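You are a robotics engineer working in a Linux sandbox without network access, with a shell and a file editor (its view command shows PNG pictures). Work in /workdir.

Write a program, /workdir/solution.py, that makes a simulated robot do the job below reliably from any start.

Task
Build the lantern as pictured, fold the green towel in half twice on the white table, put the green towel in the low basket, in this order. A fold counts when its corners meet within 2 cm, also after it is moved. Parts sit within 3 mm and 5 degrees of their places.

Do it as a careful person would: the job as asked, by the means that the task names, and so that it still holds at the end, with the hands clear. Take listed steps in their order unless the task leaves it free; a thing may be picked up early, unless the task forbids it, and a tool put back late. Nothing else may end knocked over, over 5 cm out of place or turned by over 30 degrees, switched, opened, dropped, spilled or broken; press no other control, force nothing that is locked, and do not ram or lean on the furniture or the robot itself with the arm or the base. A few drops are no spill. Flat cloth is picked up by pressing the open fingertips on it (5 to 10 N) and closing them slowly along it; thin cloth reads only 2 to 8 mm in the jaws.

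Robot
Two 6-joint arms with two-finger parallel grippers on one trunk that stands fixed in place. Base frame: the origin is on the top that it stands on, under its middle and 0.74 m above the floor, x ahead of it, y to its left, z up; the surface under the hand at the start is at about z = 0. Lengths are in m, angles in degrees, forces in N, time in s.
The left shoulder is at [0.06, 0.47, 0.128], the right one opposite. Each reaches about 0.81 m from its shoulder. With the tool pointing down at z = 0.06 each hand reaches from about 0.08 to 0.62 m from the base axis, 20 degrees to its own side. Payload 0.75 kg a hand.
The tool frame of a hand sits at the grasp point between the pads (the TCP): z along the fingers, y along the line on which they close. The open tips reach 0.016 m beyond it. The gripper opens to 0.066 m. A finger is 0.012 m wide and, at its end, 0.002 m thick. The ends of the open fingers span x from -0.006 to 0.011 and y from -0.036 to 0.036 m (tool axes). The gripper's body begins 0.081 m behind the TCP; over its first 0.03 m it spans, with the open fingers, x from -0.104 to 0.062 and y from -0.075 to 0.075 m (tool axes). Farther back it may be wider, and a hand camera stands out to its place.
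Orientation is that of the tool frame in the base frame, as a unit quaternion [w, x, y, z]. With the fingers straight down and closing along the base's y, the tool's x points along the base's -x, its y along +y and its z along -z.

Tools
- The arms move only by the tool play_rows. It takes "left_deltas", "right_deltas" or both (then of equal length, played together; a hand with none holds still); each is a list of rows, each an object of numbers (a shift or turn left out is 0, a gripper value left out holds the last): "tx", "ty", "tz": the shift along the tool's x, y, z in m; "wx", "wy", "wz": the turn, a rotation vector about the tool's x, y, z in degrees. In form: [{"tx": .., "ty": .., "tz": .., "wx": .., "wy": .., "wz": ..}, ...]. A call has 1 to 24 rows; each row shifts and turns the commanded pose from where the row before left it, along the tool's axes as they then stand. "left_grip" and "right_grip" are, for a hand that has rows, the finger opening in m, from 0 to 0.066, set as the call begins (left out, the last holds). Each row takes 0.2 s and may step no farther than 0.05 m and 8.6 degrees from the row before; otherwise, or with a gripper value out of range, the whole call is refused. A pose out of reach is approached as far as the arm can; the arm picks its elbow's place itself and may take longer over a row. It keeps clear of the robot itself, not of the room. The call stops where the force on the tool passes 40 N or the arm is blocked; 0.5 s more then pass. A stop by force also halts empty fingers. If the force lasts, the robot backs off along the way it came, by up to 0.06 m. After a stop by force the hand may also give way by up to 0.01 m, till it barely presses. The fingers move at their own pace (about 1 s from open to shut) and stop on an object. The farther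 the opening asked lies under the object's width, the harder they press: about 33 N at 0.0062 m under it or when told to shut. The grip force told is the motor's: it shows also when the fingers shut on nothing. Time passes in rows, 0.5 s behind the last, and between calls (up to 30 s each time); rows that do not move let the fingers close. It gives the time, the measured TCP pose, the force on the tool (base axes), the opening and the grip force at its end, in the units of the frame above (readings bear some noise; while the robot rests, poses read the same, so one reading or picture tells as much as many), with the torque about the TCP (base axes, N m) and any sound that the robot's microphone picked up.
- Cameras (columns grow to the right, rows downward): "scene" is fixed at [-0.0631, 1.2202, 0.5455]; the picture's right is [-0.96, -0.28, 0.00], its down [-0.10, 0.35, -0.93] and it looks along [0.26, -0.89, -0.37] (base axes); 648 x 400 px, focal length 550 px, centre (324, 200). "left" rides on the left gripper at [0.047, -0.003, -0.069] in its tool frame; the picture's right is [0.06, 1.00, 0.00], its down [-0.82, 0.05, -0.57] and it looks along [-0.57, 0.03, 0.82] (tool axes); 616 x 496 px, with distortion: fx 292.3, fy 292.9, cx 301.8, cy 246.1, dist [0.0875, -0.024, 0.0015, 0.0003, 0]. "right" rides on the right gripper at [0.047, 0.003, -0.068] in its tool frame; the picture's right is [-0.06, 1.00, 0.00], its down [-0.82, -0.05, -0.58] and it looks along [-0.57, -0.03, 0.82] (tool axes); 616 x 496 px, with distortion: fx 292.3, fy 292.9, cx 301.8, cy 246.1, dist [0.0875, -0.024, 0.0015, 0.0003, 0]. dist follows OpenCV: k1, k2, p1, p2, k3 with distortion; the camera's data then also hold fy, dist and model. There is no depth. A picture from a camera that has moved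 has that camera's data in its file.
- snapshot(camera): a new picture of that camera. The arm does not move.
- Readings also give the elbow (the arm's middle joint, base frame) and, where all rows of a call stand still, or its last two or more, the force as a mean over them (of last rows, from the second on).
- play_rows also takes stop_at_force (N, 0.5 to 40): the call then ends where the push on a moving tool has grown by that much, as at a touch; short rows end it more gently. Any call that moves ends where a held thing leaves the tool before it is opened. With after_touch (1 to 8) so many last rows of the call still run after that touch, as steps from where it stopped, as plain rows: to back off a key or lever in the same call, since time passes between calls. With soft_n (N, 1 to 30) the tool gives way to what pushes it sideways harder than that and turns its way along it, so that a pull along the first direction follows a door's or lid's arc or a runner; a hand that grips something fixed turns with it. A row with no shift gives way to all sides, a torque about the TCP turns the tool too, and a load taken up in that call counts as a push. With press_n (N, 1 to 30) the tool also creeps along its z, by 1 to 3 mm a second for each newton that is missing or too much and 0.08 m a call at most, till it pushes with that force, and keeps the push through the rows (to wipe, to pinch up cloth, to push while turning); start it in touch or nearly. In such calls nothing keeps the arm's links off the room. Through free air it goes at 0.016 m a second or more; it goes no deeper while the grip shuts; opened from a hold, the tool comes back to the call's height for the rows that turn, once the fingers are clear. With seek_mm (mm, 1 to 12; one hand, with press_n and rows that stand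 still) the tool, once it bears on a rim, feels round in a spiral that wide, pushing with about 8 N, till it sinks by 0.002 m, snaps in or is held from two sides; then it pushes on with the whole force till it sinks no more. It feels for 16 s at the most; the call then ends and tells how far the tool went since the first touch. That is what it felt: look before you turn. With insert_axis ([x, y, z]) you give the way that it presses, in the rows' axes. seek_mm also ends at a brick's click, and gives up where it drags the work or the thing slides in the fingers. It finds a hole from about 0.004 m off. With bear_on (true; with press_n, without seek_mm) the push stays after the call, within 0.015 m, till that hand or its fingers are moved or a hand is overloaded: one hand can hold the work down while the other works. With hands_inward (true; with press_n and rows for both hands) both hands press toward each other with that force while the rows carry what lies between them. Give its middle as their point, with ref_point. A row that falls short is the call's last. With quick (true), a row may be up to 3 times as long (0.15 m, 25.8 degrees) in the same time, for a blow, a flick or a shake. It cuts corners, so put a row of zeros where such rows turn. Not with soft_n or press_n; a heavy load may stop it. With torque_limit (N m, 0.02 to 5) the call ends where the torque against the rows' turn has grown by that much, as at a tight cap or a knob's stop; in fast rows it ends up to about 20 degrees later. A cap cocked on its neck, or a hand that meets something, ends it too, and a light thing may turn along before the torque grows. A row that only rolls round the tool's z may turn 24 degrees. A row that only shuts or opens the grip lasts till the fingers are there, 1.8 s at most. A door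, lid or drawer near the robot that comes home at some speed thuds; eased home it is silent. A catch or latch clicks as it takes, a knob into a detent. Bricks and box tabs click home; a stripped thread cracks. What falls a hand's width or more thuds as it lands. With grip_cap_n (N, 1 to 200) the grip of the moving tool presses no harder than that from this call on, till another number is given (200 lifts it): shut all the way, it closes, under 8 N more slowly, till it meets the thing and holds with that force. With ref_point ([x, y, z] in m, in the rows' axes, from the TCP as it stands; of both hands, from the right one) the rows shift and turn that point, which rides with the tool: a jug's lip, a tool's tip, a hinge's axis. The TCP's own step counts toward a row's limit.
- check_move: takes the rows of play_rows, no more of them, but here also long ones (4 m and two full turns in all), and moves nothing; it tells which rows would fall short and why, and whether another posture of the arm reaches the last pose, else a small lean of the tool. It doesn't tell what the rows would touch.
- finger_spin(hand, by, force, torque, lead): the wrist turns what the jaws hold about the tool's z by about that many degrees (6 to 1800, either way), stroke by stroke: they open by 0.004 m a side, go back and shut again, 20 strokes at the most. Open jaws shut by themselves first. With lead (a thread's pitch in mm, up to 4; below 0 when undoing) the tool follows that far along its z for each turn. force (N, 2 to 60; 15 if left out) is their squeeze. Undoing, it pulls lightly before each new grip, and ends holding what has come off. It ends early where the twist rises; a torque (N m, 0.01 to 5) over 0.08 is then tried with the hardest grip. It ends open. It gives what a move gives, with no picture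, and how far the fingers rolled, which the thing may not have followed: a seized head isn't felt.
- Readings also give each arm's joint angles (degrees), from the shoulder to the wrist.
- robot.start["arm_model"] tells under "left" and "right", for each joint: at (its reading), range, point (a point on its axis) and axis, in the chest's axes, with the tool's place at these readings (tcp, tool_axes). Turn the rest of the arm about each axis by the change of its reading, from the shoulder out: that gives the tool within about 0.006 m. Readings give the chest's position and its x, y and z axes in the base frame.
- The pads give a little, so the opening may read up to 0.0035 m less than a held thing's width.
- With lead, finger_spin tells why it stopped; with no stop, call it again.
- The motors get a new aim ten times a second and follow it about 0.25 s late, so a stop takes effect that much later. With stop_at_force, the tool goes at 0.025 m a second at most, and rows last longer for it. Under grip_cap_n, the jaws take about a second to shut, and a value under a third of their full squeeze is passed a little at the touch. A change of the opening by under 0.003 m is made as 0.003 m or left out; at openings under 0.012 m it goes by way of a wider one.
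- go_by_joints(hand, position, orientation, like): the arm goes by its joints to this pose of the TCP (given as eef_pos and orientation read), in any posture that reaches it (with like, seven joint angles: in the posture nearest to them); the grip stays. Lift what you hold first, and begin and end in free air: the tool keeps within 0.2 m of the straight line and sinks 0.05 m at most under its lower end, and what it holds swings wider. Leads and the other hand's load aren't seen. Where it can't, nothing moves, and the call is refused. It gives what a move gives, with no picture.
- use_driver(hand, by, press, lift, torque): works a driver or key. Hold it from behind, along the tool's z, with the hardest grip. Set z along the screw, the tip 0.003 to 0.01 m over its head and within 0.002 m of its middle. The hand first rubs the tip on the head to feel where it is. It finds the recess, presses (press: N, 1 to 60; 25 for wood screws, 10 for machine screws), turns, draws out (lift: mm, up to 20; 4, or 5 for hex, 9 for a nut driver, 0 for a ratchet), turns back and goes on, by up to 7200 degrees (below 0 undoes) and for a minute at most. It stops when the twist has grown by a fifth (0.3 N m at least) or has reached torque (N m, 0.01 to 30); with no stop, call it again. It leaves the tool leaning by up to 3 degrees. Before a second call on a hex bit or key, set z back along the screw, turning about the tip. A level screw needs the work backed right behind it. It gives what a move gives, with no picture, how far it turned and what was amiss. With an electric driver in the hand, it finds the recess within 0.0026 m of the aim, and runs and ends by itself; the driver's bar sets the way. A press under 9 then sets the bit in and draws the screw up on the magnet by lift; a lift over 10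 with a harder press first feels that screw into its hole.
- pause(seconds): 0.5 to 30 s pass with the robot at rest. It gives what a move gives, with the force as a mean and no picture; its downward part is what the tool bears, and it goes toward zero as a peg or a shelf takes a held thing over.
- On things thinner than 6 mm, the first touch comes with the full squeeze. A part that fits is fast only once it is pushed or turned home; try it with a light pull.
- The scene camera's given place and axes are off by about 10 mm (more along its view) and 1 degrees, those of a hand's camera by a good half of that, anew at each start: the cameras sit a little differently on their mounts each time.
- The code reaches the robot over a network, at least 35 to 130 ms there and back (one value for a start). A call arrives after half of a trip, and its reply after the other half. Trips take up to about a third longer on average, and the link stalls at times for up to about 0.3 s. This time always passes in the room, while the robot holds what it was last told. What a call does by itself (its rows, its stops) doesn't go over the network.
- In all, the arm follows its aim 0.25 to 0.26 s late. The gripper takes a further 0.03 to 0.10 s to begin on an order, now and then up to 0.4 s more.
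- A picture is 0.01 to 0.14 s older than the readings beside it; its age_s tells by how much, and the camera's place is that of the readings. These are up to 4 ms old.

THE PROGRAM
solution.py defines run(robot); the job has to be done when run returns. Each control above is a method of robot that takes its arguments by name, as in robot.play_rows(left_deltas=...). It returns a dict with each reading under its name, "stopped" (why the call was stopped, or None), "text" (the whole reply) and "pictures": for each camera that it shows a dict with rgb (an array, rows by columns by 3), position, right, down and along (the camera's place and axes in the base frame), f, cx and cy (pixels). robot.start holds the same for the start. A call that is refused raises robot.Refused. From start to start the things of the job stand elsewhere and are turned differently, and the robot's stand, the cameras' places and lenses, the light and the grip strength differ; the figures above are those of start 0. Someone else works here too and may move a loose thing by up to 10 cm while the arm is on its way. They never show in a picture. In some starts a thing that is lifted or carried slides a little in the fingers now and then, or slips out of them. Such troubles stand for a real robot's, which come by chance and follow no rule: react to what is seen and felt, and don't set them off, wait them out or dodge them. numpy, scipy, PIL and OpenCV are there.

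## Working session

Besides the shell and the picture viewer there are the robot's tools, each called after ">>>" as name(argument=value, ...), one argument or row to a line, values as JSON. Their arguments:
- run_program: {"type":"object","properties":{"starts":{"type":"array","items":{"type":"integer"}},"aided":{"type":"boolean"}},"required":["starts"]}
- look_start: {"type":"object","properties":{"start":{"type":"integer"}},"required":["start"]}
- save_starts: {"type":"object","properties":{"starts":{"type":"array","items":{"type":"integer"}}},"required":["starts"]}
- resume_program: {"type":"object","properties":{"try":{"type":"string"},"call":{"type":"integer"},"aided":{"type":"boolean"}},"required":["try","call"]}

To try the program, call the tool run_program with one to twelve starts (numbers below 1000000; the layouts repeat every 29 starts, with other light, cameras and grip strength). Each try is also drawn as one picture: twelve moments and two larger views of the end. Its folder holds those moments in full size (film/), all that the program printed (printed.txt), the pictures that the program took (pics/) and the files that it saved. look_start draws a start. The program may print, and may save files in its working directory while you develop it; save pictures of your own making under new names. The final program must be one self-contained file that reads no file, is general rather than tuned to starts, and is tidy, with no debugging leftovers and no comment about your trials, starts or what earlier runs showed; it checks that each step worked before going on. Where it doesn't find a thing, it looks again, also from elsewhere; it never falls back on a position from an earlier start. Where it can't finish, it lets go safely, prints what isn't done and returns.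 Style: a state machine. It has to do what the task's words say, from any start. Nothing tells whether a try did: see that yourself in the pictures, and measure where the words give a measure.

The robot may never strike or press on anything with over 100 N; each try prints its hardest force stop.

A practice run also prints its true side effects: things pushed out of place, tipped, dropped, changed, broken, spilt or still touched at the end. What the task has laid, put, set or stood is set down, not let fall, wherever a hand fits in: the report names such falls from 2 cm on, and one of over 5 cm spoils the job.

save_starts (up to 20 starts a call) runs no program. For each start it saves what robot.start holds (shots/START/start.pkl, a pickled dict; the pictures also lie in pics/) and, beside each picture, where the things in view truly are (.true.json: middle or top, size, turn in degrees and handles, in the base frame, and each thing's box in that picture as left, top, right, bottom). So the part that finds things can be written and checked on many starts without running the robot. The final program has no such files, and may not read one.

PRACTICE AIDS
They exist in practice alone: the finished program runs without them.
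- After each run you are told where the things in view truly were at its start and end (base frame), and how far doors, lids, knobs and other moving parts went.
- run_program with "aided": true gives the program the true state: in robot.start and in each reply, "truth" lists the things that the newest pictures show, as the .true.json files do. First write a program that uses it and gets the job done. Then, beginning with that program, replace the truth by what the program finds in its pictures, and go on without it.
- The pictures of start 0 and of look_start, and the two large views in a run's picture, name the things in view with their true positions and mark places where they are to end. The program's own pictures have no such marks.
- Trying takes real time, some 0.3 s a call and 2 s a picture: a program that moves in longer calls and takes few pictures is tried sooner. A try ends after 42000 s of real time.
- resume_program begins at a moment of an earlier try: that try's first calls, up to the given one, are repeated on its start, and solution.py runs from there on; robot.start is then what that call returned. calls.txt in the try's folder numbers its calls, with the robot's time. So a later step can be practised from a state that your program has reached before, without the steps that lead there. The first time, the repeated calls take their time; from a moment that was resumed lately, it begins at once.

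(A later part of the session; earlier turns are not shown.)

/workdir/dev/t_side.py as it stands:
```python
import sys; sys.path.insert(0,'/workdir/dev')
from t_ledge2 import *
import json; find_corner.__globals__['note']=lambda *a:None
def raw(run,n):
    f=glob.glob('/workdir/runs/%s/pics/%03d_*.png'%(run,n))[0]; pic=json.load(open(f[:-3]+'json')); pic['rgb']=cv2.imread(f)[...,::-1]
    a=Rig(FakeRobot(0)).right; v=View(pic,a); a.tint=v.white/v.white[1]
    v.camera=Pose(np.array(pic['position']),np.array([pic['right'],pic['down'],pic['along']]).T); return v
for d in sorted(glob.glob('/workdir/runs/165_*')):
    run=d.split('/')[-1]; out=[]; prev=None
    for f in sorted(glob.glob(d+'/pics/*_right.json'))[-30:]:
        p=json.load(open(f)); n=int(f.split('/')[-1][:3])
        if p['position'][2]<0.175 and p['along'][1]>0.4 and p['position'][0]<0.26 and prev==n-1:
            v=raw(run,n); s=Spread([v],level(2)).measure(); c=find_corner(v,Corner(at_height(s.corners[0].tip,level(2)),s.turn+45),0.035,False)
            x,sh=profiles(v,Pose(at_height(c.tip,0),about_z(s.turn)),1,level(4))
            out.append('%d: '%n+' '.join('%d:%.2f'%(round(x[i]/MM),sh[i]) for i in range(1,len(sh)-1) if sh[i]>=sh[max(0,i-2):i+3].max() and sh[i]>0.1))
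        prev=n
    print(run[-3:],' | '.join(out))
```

>>> run_program(
  starts=[290,295,299,311,323,326,327,329,331,332,340,352],
  aided=true,
)

```text
start 290: the program ran to its end; ended at 662 s after 409 calls; force stops 0; side effects: none; picture: runs/175_start290/film.png
truly, at the start (base frame, m): lantern foot middle [0.202, 0.163, 0.015], turned 112.0 degrees; lantern cup middle [0.057, 0.283, 0.007], turned -40.0 degrees; lantern tealight middle [0.357, 0.383, 0.009], turned 27.0 degrees; lantern glass middle [0.532, 0.204, 0.035], turned 68.0 degrees; lantern band middle [0.513, 0.323, 0.008], turned -103.0 degrees; lantern crown middle [0.386, 0.216, 0.013], turned -1.0 degrees; green towel middle [0.397, -0.118, 0.004], its own corners [[0.274, -0.356, 0.003], [0.409, -0.228, 0.008], [0.504, 0.128, 0.003], [0.426, -0.059, 0.008]], 81% lying open; white table top [0.35, -0.1, 0.0], turned -90.0 degrees; low basket top [0.383, -0.454, 0.004], turned -89.0 degrees; leaflet middle [0.645, -0.074, 0.133], turned -91.0 degrees; laundry powder box middle [0.7, 0.25, 0.118], turned -90.0 degrees; low basket middle [0.383, -0.454, 0.034], turned -89.0 degrees; parts bin middle [0.65, 0.46, 0.063], turned -90.0 degrees
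truly, at the end (base frame, m): lantern foot middle [0.442, 0.453, 0.015], turned 122.0 degrees; lantern glass middle [0.442, 0.452, 0.059], turned 37.0 degrees; lantern band middle [0.442, 0.452, 0.032], turned -23.0 degrees; lantern crown middle [0.442, 0.451, 0.1], turned -9.0 degrees; green towel middle [0.378, -0.445, 0.018], its own corners [[0.276, -0.379, 0.007], [0.264, -0.382, 0.01], [0.262, -0.384, 0.016], [0.271, -0.379, 0.023]], 25% lying open; white table top [0.35, -0.1, 0.0], turned -90.0 degrees; low basket top [0.383, -0.454, 0.004], turned -89.0 degrees; low basket middle [0.383, -0.454, 0.034], turned -89.0 degrees; parts bin middle [0.395, -0.66, 0.063], turned -90.0 degrees; lid middle [0.7, -0.45, 0.249], turned -90.0 degrees; parts bin middle [0.651, 0.46, 0.063], turned -90.0 degrees; washing machine start button middle [0.214, 0.745, 0.021], slid to -0.0 (shut 0.0, open 0.002); fabric softener middle [0.7, -0.45, 0.132], turned -90.0 degrees
truly, parts that move: washing machine start button slides from 0 (shut) to 2 (open) mm: -0 at the start, -0 to -0 on the way, -0 at the end
pick_part: a finger has come down on the glass
Done.

start 295: the program ran to its end; ended at 737 s after 451 calls; force stops 0; side effects: none; picture: runs/175_start295/film.png
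truly, at the start (base frame, m): lantern foot middle [0.224, 0.239, 0.015], turned 168.0 degrees; lantern cup middle [0.195, 0.448, 0.007], turned 112.0 degrees; lantern tealight middle [0.483, 0.372, 0.009], turned -81.0 degrees; lantern glass middle [0.462, 0.284, 0.035], turned 114.0 degrees; lantern band middle [0.557, 0.319, 0.008], turned -179.0 degrees; lantern crown middle [0.346, 0.543, 0.013], turned 6.0 degrees; green towel middle [0.371, -0.012, 0.004], its own corners [[0.237, -0.246, 0.003], [0.378, -0.121, 0.008], [0.489, 0.23, 0.003], [0.402, 0.047, 0.008]], 81% lying open; white table top [0.35, 0.0, 0.0], turned -90.0 degrees; low basket top [0.383, -0.358, 0.004], turned -89.0 degrees; leaflet middle [0.64, -0.022, 0.133], turned -95.0 degrees; laundry powder box middle [0.7, 0.35, 0.118], turned -90.0 degrees; low basket middle [0.383, -0.358, 0.034], turned -89.0 degrees
truly, at the end (base frame, m): lantern foot middle [0.464, 0.57, 0.015], turned 135.0 degrees; lantern glass middle [0.464, 0.571, 0.059], turned 44.0 degrees; lantern band middle [0.464, 0.572, 0.032], turned 36.0 degrees; lantern crown middle [0.464, 0.571, 0.1], turned -93.0 degrees; green towel middle [0.363, -0.342, 0.017], its own corners [[0.243, -0.285, 0.007], [0.239, -0.29, 0.011], [0.255, -0.277, 0.018], [0.256, -0.274, 0.023]], 27% lying open; white table top [0.35, 0.0, 0.0], turned -90.0 degrees; low basket top [0.383, -0.358, 0.004], turned -89.0 degrees; low basket middle [0.383, -0.358, 0.034], turned -89.0 degrees; parts bin middle [0.395, -0.56, 0.063], turned -90.0 degrees; lid middle [0.7, -0.35, 0.249], turned -90.0 degrees; fabric softener middle [0.7, -0.35, 0.132], turned -90.0 degrees; laundry powder box middle [0.702, 0.35, 0.118], turned -89.0 degrees
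Done.

start 299: the program ran to its end; ended at 914 s after 555 calls; force stops 0; side effects: none; picture: runs/175_start299/film.png
truly, at the start (base frame, m): lantern foot middle [0.141, 0.184, 0.015], turned -78.0 degrees; lantern cup middle [0.386, 0.445, 0.007], turned -2.0 degrees; lantern tealight middle [0.081, 0.289, 0.009], turned 32.0 degrees; lantern glass middle [0.552, 0.216, 0.035], turned -13.0 degrees; lantern band middle [0.272, 0.33, 0.008], turned -167.0 degrees; lantern crown middle [0.343, 0.22, 0.013], turned 152.0 degrees; green towel middle [0.371, -0.112, 0.004], its own corners [[0.238, -0.346, 0.003], [0.378, -0.221, 0.008], [0.489, 0.13, 0.003], [0.402, -0.053, 0.008]], 81% lying open; white table top [0.35, -0.1, 0.0], turned -90.0 degrees; low basket top [0.389, -0.456, 0.004], turned -91.0 degrees; leaflet middle [0.656, -0.124, 0.133], turned -90.0 degrees; laundry powder box middle [0.7, 0.25, 0.118], turned -90.0 degrees; low basket middle [0.389, -0.456, 0.034], turned -91.0 degrees; parts bin middle [0.65, 0.46, 0.063], turned -90.0 degrees
truly, at the end (base frame, m): lantern foot middle [0.276, 0.453, 0.015], turned -8.0 degrees; lantern glass middle [0.277, 0.453, 0.059], turned 18.0 degrees; lantern band middle [0.276, 0.452, 0.032], turned -136.0 degrees; lantern crown middle [0.277, 0.453, 0.1], turned -177.0 degrees; green towel middle [0.354, -0.434, 0.016], its own corners [[0.253, -0.363, 0.007], [0.237, -0.365, 0.009], [0.248, -0.364, 0.02], [0.261, -0.363, 0.04]], 25% lying open; white table top [0.35, -0.1, 0.0], turned -90.0 degrees; low basket top [0.389, -0.456, 0.004], turned -91.0 degrees; low basket middle [0.389, -0.456, 0.034], turned -91.0 degrees; parts bin middle [0.395, -0.66, 0.063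], turned -90.0 degrees; lid middle [0.7, -0.45, 0.249], turned -90.0 degrees; washing machine start button middle [0.213, 0.745, 0.021], slid to -0.0 (shut 0.0, open 0.002); fabric softener middle [0.7, -0.45, 0.132], turned -90.0 degrees; parts bin middle [0.65, 0.46, 0.063], turned -90.0 degrees
truly, parts that move: washing machine start button slides from 0 (shut) to 2 (open) mm: -0 at the start, -0 to -0 on the way, -0 at the end
survey: the right hand does not see the lantern's parts
pick_part: the cup has been moved
pick_part: a finger has come down on the glass
pick_part: the fingers have missed the band
pick_part: the fingers have missed the band
pick_part: the fingers have missed the band
pick_part: the fingers have missed the band
pick_part: the fingers have missed the band
Done.

start 311: the program ran to its end; ended at 718 s after 457 calls; force stops 0; side effects: none; picture: runs/175_start311/film.png
truly, at the start (base frame, m): lantern foot middle [0.119, 0.318, 0.015], turned 5.0 degrees; lantern cup middle [0.241, 0.079, 0.007], turned 42.0 degrees; lantern tealight middle [0.21, 0.384, 0.009], turned 93.0 degrees; lantern glass middle [0.519, 0.24, 0.035], turned -7.0 degrees; lantern band middle [0.409, 0.28, 0.008], turned 72.0 degrees; lantern crown middle [0.259, 0.266, 0.013], turned -70.0 degrees; green towel middle [0.375, -0.123, 0.004], its own corners [[0.245, -0.359, 0.003], [0.384, -0.232, 0.008], [0.49, 0.121, 0.003], [0.406, -0.063, 0.008]], 81% lying open; white table top [0.35, -0.1, 0.0], turned -90.0 degrees; low basket top [0.399, -0.456, 0.004], turned -87.0 degrees; leaflet middle [0.628, -0.101, 0.133], turned -91.0 degrees; laundry powder box middle [0.7, 0.25, 0.118], turned -90.0 degrees; parts bin middle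 [0.65, 0.46, 0.063], turned -90.0 degrees; low basket middle [0.399, -0.456, 0.034], turned -87.0 degrees
truly, at the end (base frame, m): lantern foot middle [0.32, 0.401, 0.015], turned 57.0 degrees; lantern glass middle [0.32, 0.401, 0.059], turned 3.0 degrees; lantern band middle [0.32, 0.401, 0.032], turned 86.0 degrees; lantern crown middle [0.321, 0.402, 0.1], turned -40.0 degrees; green towel middle [0.396, -0.447, 0.018], its own corners [[0.291, -0.385, 0.007], [0.283, -0.384, 0.012], [0.287, -0.385, 0.02], [0.29, -0.381, 0.024]], 26% lying open; white table top [0.35, -0.1, 0.0], turned -90.0 degrees; low basket top [0.399, -0.456, 0.004], turned -87.0 degrees; low basket middle [0.399, -0.456, 0.034], turned -87.0 degrees; parts bin middle [0.395, -0.66, 0.063], turned -90.0 degrees; lid middle [0.7, -0.45, 0.249], turned -90.0 degrees; parts bin middle [0.65, 0.46, 0.063], turned -90.0 degrees; fabric softener middle [0.7, -0.45, 0.132], turned -90.0 degrees
truly, parts that move: washing machine start button slides from 0 (shut) to 2 (open) mm: -0 at the start, -0 to -0 on the way, -0 at the end
fit_part: stopped in row 4 (left hand): the held thing left the tool
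check_part: the crown does not sit in its place
Done.

start 323: the program ran to its end; ended at 698 s after 422 calls; force stops 0; side effects: none; picture: runs/175_start323/film.png
truly, at the start (base frame, m): lantern foot middle [0.289, 0.175, 0.015], turned -179.0 degrees; lantern cup middle [0.455, 0.323, 0.007], turned 58.0 degrees; lantern tealight middle [0.44, 0.204, 0.009], turned 66.0 degrees; lantern glass middle [0.55, 0.311, 0.035], turned 105.0 degrees; lantern band middle [0.069, 0.245, 0.008], turned 104.0 degrees; lantern crown middle [0.239, 0.35, 0.013], turned -5.0 degrees; green towel middle [0.405, -0.105, 0.004], its own corners [[0.269, -0.338, 0.003], [0.411, -0.214, 0.008], [0.526, 0.135, 0.003], [0.437, -0.047, 0.008]], 81% lying open; white table top [0.35, -0.1, 0.0], turned -90.0 degrees; low basket top [0.455, -0.468, 0.004], turned -91.0 degrees; leaflet middle [0.66, -0.116, 0.133], turned -89.0 degrees; low basket middle [0.455, -0.468, 0.034], turned -91.0 degrees; laundry powder box middle [0.7, 0.25, 0.118], turned -90.0 degrees
truly, at the end (base frame, m): lantern foot middle [0.333, 0.428, 0.015], turned -130.0 degrees; lantern glass middle [0.333, 0.428, 0.059], turned 96.0 degrees; lantern band middle [0.334, 0.427, 0.032], turned 179.0 degrees; lantern crown middle [0.333, 0.428, 0.1], turned 25.0 degrees; green towel middle [0.456, -0.448, 0.018], its own corners [[0.361, -0.376, 0.02], [0.365, -0.376, 0.044], [0.36, -0.379, 0.055], [0.369, -0.382, 0.058]], 26% lying open; white table top [0.35, -0.1, 0.0], turned -90.0 degrees; low basket top [0.455, -0.468, 0.004], turned -91.0 degrees; low basket middle [0.455, -0.468, 0.034], turned -91.0 degrees; parts bin middle [0.395, -0.66, 0.063], turned -90.0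 degrees; lid middle [0.7, -0.45, 0.249], turned -90.0 degrees; parts bin middle [0.65, 0.46, 0.063], turned -90.0 degrees; fabric softener middle [0.7, -0.45, 0.132], turned -90.0 degrees
truly, parts that move: washing machine start button slides from 0 (shut) to 2 (open) mm: -0 at the start, -0 to -0 on the way, -0 at the end
pick_part: the cup has been moved
Done.

start 326: the program ran to its end; ended at 901 s after 557 calls; force stops 0; side effects: none; picture: runs/175_start326/film.png
truly, at the start (base frame, m): lantern foot middle [0.139, 0.131, 0.015], turned 148.0 degrees; lantern cup middle [0.267, 0.408, 0.007], turned -86.0 degrees; lantern tealight middle [0.35, 0.235, 0.009], turned -60.0 degrees; lantern glass middle [0.539, 0.197, 0.035], turned 154.0 degrees; lantern band middle [0.445, 0.315, 0.008], turned 156.0 degrees; lantern crown middle [0.174, 0.343, 0.013], turned 86.0 degrees; green towel middle [0.371, -0.112, 0.004], its own corners [[0.237, -0.346, 0.003], [0.378, -0.221, 0.008], [0.489, 0.13, 0.003], [0.402, -0.053, 0.008]], 81% lying open; white table top [0.35, -0.1, 0.0], turned -90.0 degrees; low basket top [0.407, -0.45, 0.004], turned -89.0 degrees; leaflet middle [0.653, -0.1, 0.133], turned -87.0 degrees; low basket middle [0.407, -0.45, 0.034], turned -89.0 degrees; lid middle [0.7, -0.45, 0.249], turned -90.0 degrees; laundry powder box middle [0.7, 0.25, 0.118], turned -90.0 degrees; fabric softener middle [0.7, -0.45, 0.132], turned -90.0 degrees
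truly, at the end (base frame, m): lantern foot middle [0.379, 0.419, 0.015], turned -141.0 degrees; lantern glass middle [0.38, 0.42, 0.059], turned 175.0 degrees; lantern band middle [0.381, 0.42, 0.032], turned 176.0 degrees; lantern crown middle [0.379, 0.419, 0.1], turned 125.0 degrees; green towel middle [0.4, -0.442, 0.017], its own corners [[0.292, -0.373, 0.007], [0.291, -0.368, 0.013], [0.296, -0.366, 0.02], [0.301, -0.369, 0.025]], 27% lying open; white table top [0.35, -0.1, 0.0], turned -90.0 degrees; low basket top [0.407, -0.45, 0.004], turned -89.0 degrees; low basket middle [0.407, -0.45, 0.034], turned -89.0 degrees; parts bin middle [0.395, -0.66, 0.063], turned -90.0 degrees; lid middle [0.7, -0.45, 0.249], turned -90.0 degrees; washing machine start button middle [0.214, 0.745, 0.021], slid to -0.0 (shut 0.0, open 0.002); parts bin middle [0.65, 0.46, 0.063], turned -90.0 degrees; fabric softener middle [0.7, -0.45, 0.132], turned -90.0 degrees
truly, parts that move: washing machine start button slides from 0 (shut) to 2 (open) mm: -0 at the start, -0 to -0 on the way, -0 at the end
place_foot: the foot has been moved
check_part: the tealight does not sit in its place
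pick_part: a finger has come down on the glass
pick_part: the fingers have missed the band
pick_part: the fingers have missed the band
pick_part: the fingers have missed the band
pick_part: the fingers have missed the band
pick_part: the fingers have missed the band
pick_part: the fingers have missed the band
pick_part: the fingers have missed the band
pick_part: the fingers have missed the band
Done.

start 327: the program ran to its end; ended at 681 s after 422 calls; force stops 0; side effects: none; picture: runs/175_start327/film.png
truly, at the start (base frame, m): lantern foot middle [0.117, 0.14, 0.015], turned 4.0 degrees; lantern cup middle [0.349, 0.216, 0.007], turned -60.0 degrees; lantern tealight middle [0.499, 0.31, 0.009], turned -14.0 degrees; lantern glass middle [0.501, 0.219, 0.035], turned 113.0 degrees; lantern band middle [0.291, 0.386, 0.008], turned 102.0 degrees; lantern crown middle [0.021, 0.237, 0.013], turned -83.0 degrees; green towel middle [0.343, -0.126, 0.004], its own corners [[0.21, -0.36, 0.003], [0.351, -0.235, 0.008], [0.461, 0.116, 0.003], [0.374, -0.067, 0.008]], 81% lying open; white table top [0.35, -0.1, 0.0], turned -90.0 degrees; low basket top [0.459, -0.453, 0.004], turned -87.0 degrees; leaflet middle [0.638, -0.085, 0.133], turned -92.0 degrees; laundry powder box middle [0.7, 0.25, 0.118], turned -90.0 degrees; low basket middle [0.459, -0.453, 0.034], turned -87.0 degrees
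truly, at the end (base frame, m): lantern foot middle [0.407, 0.436, 0.015], turned 65.0 degrees; lantern glass middle [0.408, 0.436, 0.059], turned 133.0 degrees; lantern band middle [0.408, 0.436, 0.032], turned 129.0 degrees; lantern crown middle [0.407, 0.436, 0.1], turned 6.0 degrees; green towel middle [0.451, -0.444, 0.017], its own corners [[0.341, -0.379, 0.007], [0.331, -0.385, 0.008], [0.339, -0.382, 0.019], [0.34, -0.378, 0.024]], 26% lying open; white table top [0.35, -0.1, 0.0], turned -90.0 degrees; low basket top [0.459, -0.453, 0.004], turned -87.0 degrees; low basket middle [0.459, -0.453, 0.034], turned -87.0 degrees; parts bin middle [0.395, -0.66, 0.063], turned -90.0 degrees; parts bin middle [0.65, 0.46, 0.063], turned -90.0 degrees; fabric softener middle [0.7, -0.45, 0.132], turned -90.0 degrees
truly, parts that move: washing machine start button slides from 0 (shut) to 2 (open) mm: -0 at the start, -0 to -0 on the way, -0 at the end
place_foot: stopped in row 6 (left hand): the held thing left the tool
place_foot: the foot has been moved
Done.

start 329: the program ran to its end; ended at 763 s after 447 calls; force stops 0; side effects: none; picture: runs/175_start329/film.png
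truly, at the start (base frame, m): lantern foot middle [0.25, 0.448, 0.015], turned -96.0 degrees; lantern cup middle [0.178, 0.316, 0.007], turned -46.0 degrees; lantern tealight middle [0.347, 0.594, 0.009], turned -167.0 degrees; lantern glass middle [0.366, 0.498, 0.035], turned 93.0 degrees; lantern band middle [0.582, 0.505, 0.008], turned 28.0 degrees; lantern crown middle [0.404, 0.37, 0.013], turned 5.0 degrees; green towel middle [0.371, 0.088, 0.004], its own corners [[0.237, -0.146, 0.003], [0.378, -0.021, 0.008], [0.489, 0.33, 0.003], [0.402, 0.147, 0.008]], 81% lying open; white table top [0.35, 0.1, 0.0], turned -90.0 degrees; low basket top [0.366, -0.256, 0.004], turned -89.0 degrees; parts bin middle [0.395, -0.46, 0.063], turned -90.0 degrees; low basket middle [0.366, -0.256, 0.034], turned -89.0 degrees; parts bin middle [0.65, -0.46, 0.063], turned -90.0 degrees; lid middle [0.7, -0.25, 0.249], turned -90.0 degrees; fabric softener middle [0.7, -0.25, 0.132], turned -90.0 degrees; laundry powder box middle [0.7, 0.45, 0.118], turned -90.0 degrees
truly, at the end (base frame, m): lantern foot middle [0.227, 0.636, 0.015], turned -46.0 degrees; lantern glass middle [0.227, 0.637, 0.059], turned 133.0 degrees; lantern band middle [0.227, 0.637, 0.032], turned -139.0 degrees; lantern crown middle [0.227, 0.636, 0.1], turned 63.0 degrees; green towel middle [0.356, -0.246, 0.016], its own corners [[0.25, -0.168, 0.007], [0.252, -0.168, 0.013], [0.253, -0.172, 0.019], [0.257, -0.173, 0.024]], 27% lying open; white table top [0.35, 0.1, 0.0], turned -90.0 degrees; low basket top [0.366, -0.256, 0.004], turned -89.0 degrees; parts bin middle [0.395, -0.46, 0.063], turned -90.0 degrees; low basket middle [0.366, -0.256, 0.034], turned -89.0 degrees; parts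 bin middle [0.65, -0.46, 0.063], turned -90.0 degrees; laundry powder box middle [0.7, 0.45, 0.118], turned -90.0 degrees
truly, parts that move: washing machine start button slides from 0 (shut) to 2 (open) mm: -0 at the start, -0 to -0 on the way, -0 at the end; washing machine power button slides from 0 (shut) to 2 (open) mm: -0 at the start, -0 to -0 on the way, -0 at the end
fit_part: the band meets no seat
Done.

start 331: the program ran to its end; ended at 739 s after 449 calls; force stops 0; side effects: none; picture: runs/175_start331/film.png
truly, at the start (base frame, m): lantern foot middle [0.16, 0.131, 0.015], turned -118.0 degrees; lantern cup middle [0.277, 0.189, 0.007], turned 27.0 degrees; lantern tealight middle [0.507, 0.17, 0.009], turned -15.0 degrees; lantern glass middle [0.342, 0.339, 0.035], turned 134.0 degrees; lantern band middle [0.543, 0.304, 0.008], turned -126.0 degrees; lantern crown middle [0.166, 0.352, 0.013], turned 25.0 degrees; green towel middle [0.328, -0.108, 0.004], its own corners [[0.206, -0.348, 0.003], [0.341, -0.217, 0.008], [0.435, 0.139, 0.003], [0.357, -0.047, 0.008]], 81% lying open; white table top [0.35, -0.1, 0.0], turned -90.0 degrees; low basket top [0.364, -0.455, 0.004], turned -88.0 degrees; leaflet middle [0.644, -0.091, 0.133], turned -88.0 degrees; low basket middle [0.364, -0.455, 0.034], turned -88.0 degrees; laundry powder box middle [0.7, 0.25, 0.118], turned -90.0 degrees
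truly, at the end (base frame, m): lantern foot middle [0.413, 0.436, 0.015], turned -42.0 degrees; lantern glass middle [0.413, 0.437, 0.059], turned 155.0 degrees; lantern band middle [0.414, 0.436, 0.032], turned -110.0 degrees; lantern crown middle [0.414, 0.438, 0.1], turned 65.0 degrees; green towel middle [0.362, -0.445, 0.016], its own corners [[0.254, -0.385, 0.007], [0.244, -0.383, 0.013], [0.246, -0.382, 0.021], [0.254, -0.385, 0.026]], 27% lying open; white table top [0.35, -0.1, 0.0], turned -90.0 degrees; low basket top [0.364, -0.455, 0.004], turned -88.0 degrees; low basket middle [0.364, -0.455, 0.034], turned -88.0 degrees; parts bin middle [0.395, -0.66, 0.063], turned -90.0 degrees; parts bin middle [0.65, 0.46, 0.063], turned -90.0 degrees; fabric softener middle [0.7, -0.45, 0.132], turned -90.0 degrees
truly, parts that move: washing machine start button slides from 0 (shut) to 2 (open) mm: -0 at the start, -0 to -0 on the way, -0 at the end
pick_part: the fingers have missed the band
pick_part: stopped in row 5 (left hand): the held thing left the tool
Done.

start 332: the program ran to its end; ended at 662 s after 409 calls; force stops 0; side effects: none; picture: runs/175_start332/film.png
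truly, at the start (base frame, m): lantern foot middle [0.314, 0.181, 0.015], turned -98.0 degrees; lantern cup middle [0.3, 0.396, 0.007], turned 127.0 degrees; lantern tealight middle [0.38, 0.299, 0.009], turned 3.0 degrees; lantern glass middle [0.47, 0.228, 0.035], turned -88.0 degrees; lantern band middle [0.474, 0.323, 0.008], turned -30.0 degrees; lantern crown middle [0.202, 0.253, 0.013], turned -41.0 degrees; green towel middle [0.387, -0.113, 0.004], its own corners [[0.254, -0.347, 0.003], [0.395, -0.222, 0.008], [0.505, 0.129, 0.003], [0.418, -0.054, 0.008]], 81% lying open; white table top [0.35, -0.1, 0.0], turned -90.0 degrees; low basket top [0.399, -0.453, 0.004], turned -90.0 degrees; leaflet middle [0.648, -0.105, 0.133], turned -93.0 degrees; laundry powder box middle [0.7, 0.25, 0.118], turned -90.0 degrees; parts bin middle [0.65, 0.46, 0.063], turned -90.0 degrees; low basket middle [0.399, -0.453, 0.034], turned -90.0 degrees
truly, at the end (base frame, m): lantern foot middle [0.406, 0.431, 0.015], turned -59.0 degrees; lantern glass middle [0.407, 0.431, 0.059], turned -58.0 degrees; lantern band middle [0.407, 0.431, 0.032], turned 1.0 degrees; lantern crown middle [0.408, 0.431, 0.1], turned 8.0 degrees; green towel middle [0.4, -0.444, 0.017], its own corners [[0.299, -0.377, 0.007], [0.289, -0.372, 0.013], [0.29, -0.37, 0.019], [0.297, -0.374, 0.025]], 27% lying open; white table top [0.35, -0.1, 0.0], turned -90.0 degrees; low basket top [0.399, -0.453, 0.004], turned -90.0 degrees; low basket middle [0.399, -0.453, 0.034], turned -90.0 degrees; parts bin middle [0.395, -0.66, 0.063], turned -90.0 degrees; washing machine start button middle [0.213, 0.745, 0.021], slid to -0.0 (shut 0.0, open 0.002); parts bin middle [0.65, 0.46, 0.063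], turned -90.0 degrees; fabric softener middle [0.7, -0.45, 0.132], turned -90.0 degrees
truly, parts that move: washing machine start button slides from 0 (shut) to 2 (open) mm: -0 at the start, -0 to -0 on the way, -0 at the end
pick_part: the fingers have missed the band
pick_part: the fingers have missed the band
Done.

start 340: the program ran to its end; ended at 629 s after 395 calls; force stops 0; side effects: none; picture: runs/175_start340/film.png
truly, at the start (base frame, m): lantern foot middle [0.119, 0.318, 0.015], turned 5.0 degrees; lantern cup middle [0.241, 0.079, 0.007], turned 42.0 degrees; lantern tealight middle [0.21, 0.384, 0.009], turned 93.0 degrees; lantern glass middle [0.519, 0.24, 0.035], turned -7.0 degrees; lantern band middle [0.409, 0.28, 0.008], turned 72.0 degrees; lantern crown middle [0.259, 0.266, 0.013], turned -70.0 degrees; green towel middle [0.375, -0.123, 0.004], its own corners [[0.245, -0.359, 0.003], [0.384, -0.232, 0.008], [0.49, 0.121, 0.003], [0.406, -0.063, 0.008]], 81% lying open; white table top [0.35, -0.1, 0.0], turned -90.0 degrees; low basket top [0.399, -0.456, 0.004], turned -87.0 degrees; leaflet middle [0.628, -0.101, 0.133], turned -91.0 degrees; laundry powder box middle [0.7, 0.25, 0.118], turned -90.0 degrees; parts bin middle [0.65, 0.46, 0.063], turned -90.0 degrees; low basket middle [0.399, -0.456, 0.034], turned -87.0 degrees
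truly, at the end (base frame, m): lantern foot middle [0.321, 0.406, 0.015], turned 55.0 degrees; lantern glass middle [0.322, 0.407, 0.059], turned -2.0 degrees; lantern band middle [0.321, 0.407, 0.032], turned 83.0 degrees; lantern crown middle [0.321, 0.406, 0.1], turned -40.0 degrees; green towel middle [0.398, -0.447, 0.016], its own corners [[0.291, -0.389, 0.007], [0.28, -0.386, 0.013], [0.28, -0.384, 0.019], [0.291, -0.381, 0.027]], 27% lying open; white table top [0.35, -0.1, 0.0], turned -90.0 degrees; low basket top [0.399, -0.456, 0.004], turned -87.0 degrees; low basket middle [0.399, -0.456, 0.034], turned -87.0 degrees; parts bin middle [0.395, -0.66, 0.063], turned -90.0 degrees; lid middle [0.7, -0.45, 0.249], turned -90.0 degrees; washing machine start button middle [0.213, 0.745, 0.021], slid to -0.0 (shut 0.0, open 0.002); parts bin middle [0.65, 0.46, 0.063], turned -90.0 degrees; fabric softener middle [0.7, -0.45, 0.132], turned -90.0 degrees
truly, parts that move: washing machine start button slides from 0 (shut) to 2 (open) mm: -0 at the start, -0 to -0 on the way, -0 at the end
Done.

start 352: the program ran to its end; ended at 706 s after 457 calls; force stops 0; side effects: none; picture: runs/175_start352/film.png
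truly, at the start (base frame, m): lantern foot middle [0.289, 0.175, 0.015], turned -179.0 degrees; lantern cup middle [0.455, 0.324, 0.007], turned 58.0 degrees; lantern tealight middle [0.44, 0.204, 0.009], turned 66.0 degrees; lantern glass middle [0.55, 0.311, 0.035], turned 105.0 degrees; lantern crown middle [0.239, 0.35, 0.013], turned -5.0 degrees; green towel middle [0.405, -0.105, 0.004], its own corners [[0.269, -0.337, 0.003], [0.411, -0.214, 0.008], [0.526, 0.136, 0.003], [0.437, -0.046, 0.008]], 81% lying open; white table top [0.35, -0.1, 0.0], turned -90.0 degrees; low basket top [0.455, -0.468, 0.004], turned -91.0 degrees; leaflet middle [0.66, -0.116, 0.133], turned -89.0 degrees; laundry powder box middle [0.7, 0.25, 0.118], turned -90.0 degrees; parts bin middle [0.65, 0.46, 0.063], turned -90.0 degrees; low basket middle [0.455, -0.468, 0.034], turned -91.0 degrees
truly, at the end (base frame, m): lantern foot middle [0.332, 0.429, 0.015], turned -129.0 degrees; lantern glass middle [0.332, 0.43, 0.059], turned 106.0 degrees; lantern band middle [0.333, 0.43, 0.032], turned -174.0 degrees; lantern crown middle [0.333, 0.43, 0.1], turned 43.0 degrees; green towel middle [0.454, -0.463, 0.015], its own corners [[0.339, -0.402, 0.007], [0.331, -0.403, 0.012], [0.335, -0.421, 0.02], [0.344, -0.414, 0.028]], 27% lying open; white table top [0.35, -0.1, 0.0], turned -90.0 degrees; low basket top [0.455, -0.468, 0.004], turned -91.0 degrees; low basket middle [0.455, -0.468, 0.034], turned -91.0 degrees; parts bin middle [0.395, -0.66, 0.063], turned -90.0 degrees; parts bin middle [0.65, 0.46, 0.063], turned -90.0 degrees; fabric softener middle [0.7, -0.45, 0.132], turned -90.0 degrees
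truly, parts that move: washing machine start button slides from 0 (shut) to 2 (open) mm: -0 at the start, -0 to -0 on the way, -0 at the end
Done.
```

```bash
cd /workdir; python3 dev/tb.py 175 | sed 's/[a-z_]* ![^|]*|/!/g' | cut -c1-330; for d in runs/175*; do echo -n "${d: -3}: "; awk '/== fold_twice/{f=1} f' $d/notes.txt | grep -E "^(shut|goal|left behind|pinch right|STOPPED)" | tr -s ' ' | sed 's/edge.*//' | tr '\n' ';' | cut -c1-230; echo; done | grep .
```

```text
290 !F2 p11,11,-2 l1,2,-2 M13 |tug L15 F4 p11,11,2 l2,2,-2 M11 | L10 | S0 |pick w9.3 |
      BASKET p12,14,5 l3,5,0 M14 | L11
295 F2 p12,-1,-5 l2,-2,-3 M17 |tug L19 F7 p13,1,0 l4,-4,-5 M15 |tug L14 F4 p11,1,0 l5,-4,-5 M14 | L15 | S0 |pick w9.5 |
      BASKET p4,-6,-11 l-4,12,18 M26 |tug L28 F9 r19 p5,-7,-11 l-4,11,15 M24 |tug L20 F9 r19 p5,-8,-11 l-4,12,13 M23 | L20
299 !!!!!!!!F2 p11,-2,-17 l1,3,-3 M28 |tug L32 F4 p11,-1,-17 l1,1,-7 M29 | L31 | S-2 |pick w9.1 |
      BASKET p12,-2,-22 l0,0,0 M34 |tug L29 F9 r21 p12,-2,-17 l1,0,0 M29 |tug L26 F8 r12 p12,-1,-15 l3,1,0 M27 |tug L20 F12 r18 p16,5,-8 l2,1,0 M24 | L11
311 !!F2 p14,1,-8 l-2,-5,-4 M22 |tug L26 F5 p14,1,-2 l-1,-6,-7 M17 |tug L19 F5 p14,2,-2 l0,-6,-7 M17 | L19 | S0 |pick w10.7 |
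      BASKET p8,4,1 l-1,0,-4 M8 | L11
323 !F2 p7,10,-4 l-6,-2,3 M14 |tug L17 F5 p9,12,1 l-6,-3,3 M12 | L10 |SIDE L12 F6 p8,11,-1 l-6,-4,-4 M12 | S-1 |pick w10.7 |
      BASKET p-4,1,-8 l0,3,6 M10 | L13
326 !!!!!!!!!!!F2 p12,7,1 l-2,-3,7 M14 |tug L14 F6 p13,8,8 l-2,-4,8 M13 | L3 |SIDE L12 F3 p13,7,7 l-1,-3,2 M13 | S5 |pick w9.3 |
      BASKET p1,-4,-12 l-5,-7,-4 M13 |tug L15 F9 r16 p1,-4,-9 l-5,-7,-4 M10 | L11
327 !!F2 p14,4,-1 l5,2,2 M15 |tug L19 F3 p13,4,3 l5,1,2 M13 | L10 | S-4 |pick w9.6 |
      BASKET p10,1,-3 l4,2,-2 M14 |tug L16 F8 r21 p10,2,1 l6,3,-1 M11 | L8
329 !F2 p10,6,-1 l-2,3,3 M12 | L11 | S5 |pick w10.1 |
      BASKET p0,5,4 l1,2,13 M13 |tug L16 F8 r14 p0,4,5 l2,3,7 M8 | L9
331 !!F2 p13,10,1 l-2,0,6 M14 |tug L16 F4 p14,10,6 l-2,-1,7 M14 | L6 |SIDE L13 F5 p14,10,5 l-2,-2,1 M14 | S4 |pick w9.5 |
      BASKET p10,8,0 l-2,-3,0 M10 | L12
332 !!F2 p13,11,6 l-2,-1,2 M13 | L10 | S3 |pick w9.1 |
      BASKET p10,9,2 l-5,-7,-3 M11 | L9
340 F2 p10,14,2 l-2,-1,0 M14 |tug L14 F5 p9,14,8 l-2,-2,-1 M14 | L7 | S0 |pick w10.7 |
      BASKET p11,11,0 l-3,-5,-8 M12 | L13
352 F2 p11,7,-17 l-1,17,11 M30 |tug L32 F4 p11,14,-10 l1,21,12 M25 |tug L21 F3 p11,15,-9 l1,20,11 M25 | L21 |SIDE L19 F4 p11,16,-10 l0,18,10 M27 | S19 |pick w10.6 |
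      BASKET p8,4,-15 l1,19,8 M24 |tug L24 F10 r37 p8,4,-8 l1,19,10 M19 |tug L15 F11 r34 p8,4,-5 l1,19,12 M19 | L9
290: shut 7.5;goal left [9. 8.];pinch right depth 38.0 ;shut 9.3;left behind 0.0 100.0;
295: shut 7.1;goal left [ 3. 12.];pinch right depth 38.0 ;shut 9.5;left behind 0.0 100.0;STOPPED 426 stopped in row 4 (right hand): the held thing left the tool; the commanded pose is now the measured one;
299: shut 6.9;goal left [ 5. -5.];pinch right depth 38.0 ;shut 9.1;left behind 0.0 100.0;STOPPED 528 stopped in row 2 (right hand): the held thing left the tool; the commanded pose is now the measured one;STOPPED 545 stopped in row 2 (
311: shut 7.8;goal left [ 4. -5.];pinch right depth 38.0 ;shut 10.7;left behind 0.0 100.0;
323: shut 6.9;goal left [ 6. -3.];pinch right depth 38.0 ;shut 10.7;left behind 0.0 100.0;
326: shut 7.2;goal left [-4. -1.];pinch right depth 38.0 ;shut 9.3;left behind 0.0 100.0;
327: shut 5.8;goal left [ 7. 15.];pinch right depth 38.0 ;shut 9.6;left behind 0.0 100.0;
329: shut 12.6;goal left [ 1. -1.];pinch right depth 38.0 ;shut 10.1;left behind 0.0 100.0;
331: shut 6.6;goal left [0. 2.];pinch right depth 38.0 ;shut 9.5;left behind 0.0 100.0;
332: STOPPED 344 stopped in row 3 (left hand): the held thing left the tool; the commanded pose is now the measured one;shut 6.8;goal left [ 7. 12.];pinch right depth 38.0 ;shut 9.1;left behind 0.0 100.0;
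340: shut 8.0;goal left [ 2. -9.];pinch right depth 38.0 ;shut 10.7;left behind 0.0 100.0;
352: shut 5.3;goal left [ -2. -10.];pinch right depth 38.0 ;shut 10.6;left behind 0.0 100.0;
```

```bash
cd /workdir && sed -n '256,345p' src/50_lantern.py; grep -n "^GRIP" -A3 src/50_lantern.py; grep -B7 "missed the band" runs/175_start326/notes.txt | tr -s ' ' | cut -c1-150 | grep -v "^--" | head -44
```

```text
    def pick(self, shape):
        arm, part = self.arm, Pose(self.places[shape], self.tilt)
        level, askew = part.p[2] if part.p[2] > 0.01 else 0.0, part.tilt() > 1
        self.tries += 1
        if is_lying(part):
            yaw, self.lean, part = self.way_to_lying(shape, part)
            over = UP * (shape.radius + 0.015)
        else:
            yaw, self.lean = self.best_way(shape, part, range(-20, 36, 5), pitch=22.5 if shape is BAND else 10)
            over = part.R[:, 2] * (shape.height - GRIP[shape][1] + 0.004)
        back = -direction(yaw) * (0.005 if shape is BAND else 0.0)       # the band is nudged into the jaws
        least = 0.42 if shape is BAND else 0.55                          # its inside mirrors the table
        lookout = self.gripping(shape, part.shifted(over), yaw, self.lean) * Pose([0.012, 0, -0.045])
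        arm.travel(lookout, CLEAR_HEIGHT, self.opening_for(shape))
        for slack in (0.012, 0.003):
            found = sight(arm.look(), shape, part, self.standing(but=shape), slack, lean=4 if askew else 0.3, least=least)
            if not found:
                self.look_for(shape)
                raise Trouble(f"the {shape.name} has been moved")
            ray = found.pose.p - found.view.camera.p
            place = found.pose.p + ray * (np.clip(found.pose.p[2], level - 0.002, level + 0.004) - found.pose.p[2]) / ray[2]
            part = Pose(place, tipped(found.pose.R[:, 2] * [1, 1, not is_lying(part)]) if askew else part.R)
            hover = self.gripping(shape, part.shifted(over + back), yaw, self.lean)
            note("pick", shape.name, yaw, self.lean, place / MM, found)
            for attempt in range(6):
                miss = (hover.outward(TIPS) - arm.tips) @ about_z(yaw)
                if length(miss) < 0.002 and abs(miss[1]) < max(0.0005, (self.opening_for(shape) - GRIP[shape][2]) / 5):
                    break
                arm.play(arm.ease_down(hover, 0.005))
                if slack > 0.01:
                    break
        self.places[shape], self.tilt = place, part.R
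        self.stood_at = self.stood_at if level else place
        grip = self.gripping(shape, part, yaw, self.lean)
        arm.move(grip.shifted(back), grip.shifted(-1.4 * back), step=0.003, free=False)
        for attempt in range(3):
            high = arm.tips[2] - grip.outward(TIPS)[2]
            if abs(high) < 0.001:
                break
            if high > 0.005:
                raise Trouble(f"a finger has come down on the {shape.name}")
            arm.move(arm.target.shifted(-UP * high), step=0.001, free=False)
        if shape is BAND:
            place = self.places[BAND] = at_height(arm.tips + direction(yaw) * GRIP[BAND][0], place[2])
        arm.hold_still(5, grip=BAND_SQUEEZE if shape is BAND else 0)
        self.held, self.taken_at, self.width = arm.pose.inverse() * Pose(place, part.R), arm.target, arm.opening
        note("gripped", arm.opening / MM, (arm.pose.p - arm.target.p) / MM, arm.force)
        if abs(arm.opening - GRIP[shape][2]) > (0.0008 if shape is BAND else 0.005):
            raise Trouble(f"the fingers have missed the {shape.name}")
        arm.move(arm.target.shifted(unit(over) * 0.04), step=0.01)
        self.measure_held(shape, arm.look(), 0.005, 4 if askew else 1.5)

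    def is_holding(self):
        least = BAND_SQUEEZE + 0.0006 if self.width > BAND_SQUEEZE + 0.0015 else max(0.03, self.width - 0.003)
        return self.held is not None and least < self.arm.opening < self.width + 0.002

    def measure_held(self, shape, view, slack=0.004, lean=1.5):
        found = sight(view, shape, view.tool * self.held, self.standing(but=shape), slack, lean, least=0.45)
        if not found or not self.is_holding():
            raise Trouble(f"the {shape.name} is not held as it should be")
        self.held = view.tool.inverse() * found.pose
        note("held", self.held.p / MM, found.pose.R[:2, 2] * 57.3, found, self.arm.opening / MM)

    def measure_seat(self, shape, view, slack):
        """The lantern's axis at table level, from the outlines of the foot and the glass; None if neither shows."""
        in_hand = {shape: view.tool * self.held}
        seen = self.find_foot(view, slack, in_hand)
        found = [self.places[FOOT]] if seen else []
        foot, things = self.places[FOOT], {**self.standing(), **in_hand}
        glass = GLASS in self.fitted and sight(view, GLASS, things.pop(GLASS), things, least=0.6)
        if glass and glass.extent > 0.2:
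            ray = glass.pose.outward(UP * GLASS.height) - view.camera.p
            rim = view.camera.p + ray * (foot[2] + SEAT[GLASS] + GLASS.height - view.camera.p[2]) / ray[2]
            note("glass", rim / MM, glass)
            if length((rim - foot)[:2]) < 0.004:
                found.append(at_height(rim, foot[2]))
        return np.mean(found, axis=0) if found else None

    def upright(self, yaw):
        """The hand's axes that have the held part upright."""
        R = hand_axes(yaw, self.lean)
        return turned(np.degrees(np.cross(R @ self.held.R[:, 2], UP))) @ R

    def holding_at(self, place, R):
        return Pose(place - R @ self.held.p, R)

    def let_go(self, shape):
        arm = self.arm
        start = arm.target.shifted(UP * np.clip(arm.pose.p[2] - arm.target.p[2], 0.0, 0.01))
        if length(start.p - arm.target.p) > 0.001:
9:GRIP = {FOOT: (0.0, 0.025, 0.055), CUP: (0.0, 0.008, 0.045), TEALIGHT: (0.0, 0.010, 0.038),
10-        GLASS: (0.0, 0.050, 0.062), BAND: (0.019, 0.003, 0.065), CROWN: (0.0, 0.008, 0.064)}
11-BAND_SQUEEZE = 0.0626                                      # a harder grip would shoot it out of the jaws
12-CLEAR_HEIGHT = 0.135
after [ 2.6 0.5 -1.2] 1.7 [1.00 0.81]
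== pick_part call 162 real 269
# 53
pick band -18.0 -10 [445.9 314.9 -0.8] [0.78 0.78]
# 54
pick band -18.0 -10 [445.5 314.9 -0.1] [0.82 0.80]
gripped 63.9 [-0.4 0.3 -0.6] [-2.8 1.7 1.6]
TROUBLE the fingers have missed the band
== put_back call 170 real 280
== pick_part call 175 real 286
# 55
pick band -31.5 -10 [454.4 312.2 -1.3] [0.85 0.85]
# 56
pick band -31.5 -10 [454.2 312.1 -0. ] [0.84 0.83]
gripped 63.0 [-0.6 -0.8 -0.3] [-5.4 3.2 0.6]
TROUBLE the fingers have missed the band
== put_back call 182 real 296
== pick_part call 185 real 300
# 57
pick band -22.5 -10 [466.9 303.3 -0.6] [0.85 0.85]
# 58
pick band -22.5 -10 [466.6 303.2 -0.5] [0.81 0.80]
gripped 63.9 [0.8 0.4 0.5] [-4.3 1.9 0. ]
TROUBLE the fingers have missed the band
== put_back call 192 real 309
== pick_part call 195 real 313
# 59
pick band -13.5 -10 [476.6 300.5 -0.6] [0.80 0.80]
# 60
pick band -13.5 -10 [476.2 300.6 -0.1] [0.77 0.77]
gripped 63.9 [1.4 0.1 0.3] [0. 0.9 2.4]
TROUBLE the fingers have missed the band
== put_back call 201 real 322
== pick_part call 204 real 326
# 61
pick band -27.0 -10 [487. 298.3 -1. ] [0.82 0.82]
# 62
pick band -27.0 -10 [486.4 298.4 -0.2] [0.82 0.81]
gripped 63.0 [ 0.2 -0.7 0.3] [-5.8 3.4 0.6]
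TROUBLE the fingers have missed the band
== put_back call 211 real 336
== pick_part call 214 real 340
# 63
pick band -18.0 -10 [500.5 291.4 -1.1] [0.83 0.83]
```

```bash
cd /workdir && grep -n "BAND" src/40_parts.py | head -5; grep -n -A22 "def best_way" src/50_lantern.py | cut -d- -f2-; python3 - <<'EOF'
import glob,re
for d in sorted(glob.glob('/workdir/runs/155*')+glob.glob('/workdir/runs/175*')):
    out=[]; cur=None
    for l in open(d+'/notes.txt'):
        l=re.sub(' +',' ',l).replace('[ ','[')
        if l.startswith('pick '): cur=l.split() if l.split()[1]=='band' else None
        elif l.startswith('gripped') and cur: out.append('%s/%s@%d,%d w%s'%(cur[2][:-2],cur[3],float(cur[4][1:]),float(cur[5]),l.split()[1]))
        elif l.startswith('held') and cur and out and 'h' not in out[-1]: out[-1]+=' h'+l.split()[1][1:]
        elif l.startswith('TROUBLE') and cur and out: out[-1]+='!'
    print(d[-12:-9],d[-3:],' | '.join(out))
EOF
ls runs/175_start326/pics | grep -E "^(16[5-9]|17[0-9])" | grep png | tr '\n' ' '; grep -c "missed the band" runs/16[567]*/printed.txt | cut -d: -f2 | tr '\n' ' '
```

```text
50:BAND = Shape("band", BROWN, [(35, 0), (35, 16)], [(35, 0), (35, 16), (-31.7, 0), (-31.7, 16)], [(31.7, 0)])
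53:PARTS = (FOOT, CUP, TEALIGHT, GLASS, BAND, CROWN)
153:    def best_way(self, shape, part, leans, headroom=0.06, pitch=10):
        """The best of yaws that lie `pitch` apart; each new try turns them on, so that the fingers meet other spots."""
        bearing, widest = self.arm.bearing(part.p), 160 if shape is BAND else 130
        turns = wrapped(np.arange(0, 360, pitch) + 0.4 * pitch * self.tries - bearing)
        ways = self.rated_ways(shape, part, bearing + turns[np.abs(turns) < widest], leans, headroom)
        if not ways:
            raise Trouble(f"the {shape.name} is out of reach")
        return max(ways)[1:]

    def way_to_lying(self, shape, part):
        """The end of a lying part that is to be its foot, and the yaw and lean that let the hand stand it up."""
        ways = []
        for end in (part, Pose(part.outward(UP * shape.height), tipped(-part.R[:, 2]))):
            for side, lean in np.ndindex(2, 4):
                yaw, lean = heading(end.R[:, 2]) + 180 * side, (40 + 5 * lean) * (1 - 2 * side)
                if self.rated_ways(shape, Pose(self.stood_at), self.arm.bearing(self.stood_at) + np.arange(-120, 121, 20), [lean]):
                    remote = length(end.p - self.stood_at) / 0.008         # a thing topples away from where it stood
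                    ways += [(merit - remote, *way, end) for merit, *way in self.rated_ways(shape, end, [yaw], [lean])]
        if not ways:
            raise Trouble(f"the {shape.name} lies out of reach")
        return max(ways, key=lambda way: way[0])[1:]

    def find_foot(self, view, slack, in_hand=None):
155 283 -22/-10@397,337 w61.4! | -13/-10@409,332 w65.0 h-16.3
155 286 -45/-10@440,420 w64.6 h-18.2
155 290 -126/-10@507,322 w65.0 h-16.
155 291 -22/-10@359,309 w65.1 h-18.5
155 292 -22/-10@499,287 w62.2! | -13/-10@513,283 w64.9 h-16.1
155 293 -36/-10@431,294 w65.0 h-17.8!
155 294 -90/-10@69,244 w65.0 h-17.4
155 295 -45/-10@555,319 w65.1 h-16.3
155 296 -103/-10@499,375 w64.8 h-17.1
155 297 -22/-10@445,312 w65.0 h-16.4
155 298 -126/-10@302,381 w65.1! | -117/-10@299,375 w64.0! | -18/-10@295,367 w65.1 h-16.4
155 299 -36/-10@281,329 w65.0 h-16.6
175 290 -126/-10@507,322 w65.0 h-16.4
175 295 -45/-10@556,319 w65.0 h-16.
175 299 -49/-10@281,330 w64.0! | -40/-10@286,321 w63.0! | -31/-10@298,309 w63.8! | -45/-10@307,304 w63.8! | -36/-10@314,295 w62.6! | -27/-10@325,285 w65.0 h-16.6
175 311 -22/-10@413,281 w64.8 h-17.5
175 323 -81/-10@69,244 w64.9 h-16.9
175 326 -18/-10@445,314 w63.9! | -31/-10@454,312 w63.0! | -22/-10@466,303 w63.9! | -13/-10@476,300 w63.9! | -27/-10@486,298 w63.0! | -18/-10@500,291 w64.0! | -31/-10@509,288 w63.9! | -22/-10@519,283 w63.3! | -13/-10@533,278 w65.0 h-16.3
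175 327 -27/-10@285,388 w64.3 h-18.6
175 329 -135/-20@581,510 w64.8 h-18.9! | -148/-20@572,500 w64.8 h-18.4
175 331 -90/-15@552,308 w63.0! | -103/-10@552,293 w65.1! | -27/-10@553,287 w64.4 h-18.1
175 332 -22/-10@475,319 w64.2! | -13/-10@484,316 w61.2! | -27/-10@497,314 w65.0 h-16.3
175 340 -22/-10@412,277 w65.1 h-16.1
175 352 -90/-10@69,244 w65.0 h-17.2
170_left.png 173_left.png 179_left.png 0 0 1 0 0 1 0 0 0 0 0 0 2 0 0 1 0 0 1 0 0 0 0 1 0 0 2 3 0 0 0 1 2 0 0 0 
```

```bash
cd /workdir && cat > dev/t_f2.py <<'EOF'
import sys,glob,re,numpy as np
for d in sorted(sum([glob.glob('/workdir/runs/%s*'%a) for a in sys.argv[1:]],[])):
    L=[re.sub(' +',' ',l).replace('[ ','[').replace(' ]',']').strip() for l in open(d+'/notes.txt')]
    i=[k for k,l in enumerate(L) if l.startswith('== fold_twice')][0]; j=[k for k,l in enumerate(L) if k>i and l.startswith('==')][0]; S=L[i:j]
    T=lambda S:[np.array([list(map(int,p.split(','))) for p in l.split()[1:5]]) for l in S if l.startswith('TRUTH')]
    a=T(L[:i])[-1]; h,c=T(S)[0],T(S)[-1]; e=c-c[0]; f=lambda v:'%d,%d'%(-v[1],v[0])
    k=[k for k,l in enumerate(S) if l.startswith('goal')][0]; g=np.array(list(map(float,re.findall(r'\[(.*?)\]',S[k-1])[0].split())))
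    m=[l for l in L[j:] if l.startswith('misfit')][0]; mm=[list(map(float,x.split())) for x in re.findall(r'\[(.*?)\]',m)]
    print(d[-3:],'F1 R',f(a[1]-a[0]),'L',f(a[2]-a[3]),'held z',h[2,2],h[3,2],'w',*[l.split()[-1] for l in S if l.startswith(('shut','carried'))],'goalerr',f(g-c[0,:2]),'tips',re.findall(r'\[.*?\]',[l for l in S if l.startswith('carried')][-1])[0],'y',c[0,1],'p%d,%d,%d l%d,%d,%d'%(*-e[1:,1],*e[1:,0]),'ovh %d'%(mm[0][1]-mm[1][1]))
EOF
python3 dev/t_f2.py 175; python3 dev/t_hold.py 6 175_299 175_352 175_311 175_295 175_327 175_329 175_326 175_323 175_331 175_290 175_332 175_340
```

```text
290 F1 R 11,1 L 11,-3 held z 33 19 w 7.5 7.0 6.7 goalerr 16,-1 tips [0.5 -1.8 1.] y 4 p11,11,-2 l1,2,-2 ovh -8
295 F1 R 11,2 L 13,-4 held z 35 17 w 7.1 6.9 6.4 goalerr 14,0 tips [0.6 -1.5 0.9] y 6 p12,-1,-5 l2,-2,-3 ovh -3
299 F1 R 10,0 L 13,-4 held z 37 21 w 6.9 6.4 4.8 goalerr 14,13 tips [1.4 -1.7 0.7] y -11 p11,-2,-17 l1,3,-3 ovh -2
311 F1 R 14,-2 L 15,-11 held z 33 12 w 7.8 7.4 7.0 goalerr 19,3 tips [1.4 -0.8 0.4] y -6 p14,1,-8 l-2,-5,-4 ovh -6
323 F1 R 7,-6 L 8,-9 held z 10 3 w 6.9 6.8 6.9 goalerr 10,-4 tips [1.8 -1.4 1.4] y -13 p7,10,-4 l-6,-2,3 ovh -1
326 F1 R 12,-1 L 16,-13 held z 20 13 w 7.2 6.5 6.0 goalerr 17,1 tips [2. -1.1 1.2] y -4 p12,7,1 l-2,-3,7 ovh -5
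327 F1 R 14,4 L 14,-6 held z 40 20 w 5.8 5.4 4.5 goalerr 16,2 tips [2.3 -1. 2.] y 11 p14,4,-1 l5,2,2 ovh -4
329 F1 R 10,-2 L 9,-4 held z 25 3 w 12.6 12.2 11.5 goalerr 10,1 tips [2.4 0.6 -0.5] y 5 p10,6,-1 l-2,3,3 ovh -4
331 F1 R 13,0 L 12,-9 held z 37 11 w 6.6 5.8 5.5 goalerr 18,14 tips [1.9 0.4 2.3] y 0 p13,10,1 l-2,0,6 ovh -5
332 F1 R 14,0 L 12,-9 held z 34 8 w 6.8 6.5 5.3 goalerr 21,0 tips [0.5 -2.7 2.5] y 13 p13,11,6 l-2,-1,2 ovh -10
340 F1 R 10,-2 L 11,-5 held z 9 3 w 8.0 7.8 7.8 goalerr 16,3 tips [2.2 -3.3 1.3] y -13 p10,14,2 l-2,-1,0 ovh -7
352 F1 R 11,-1 L 13,-3 held z 33 3 w 5.3 4.9 4.6 goalerr 15,1 tips [1.1 -2.4 1.2] y -15 p11,7,-17 l-1,17,11 ovh -3
```

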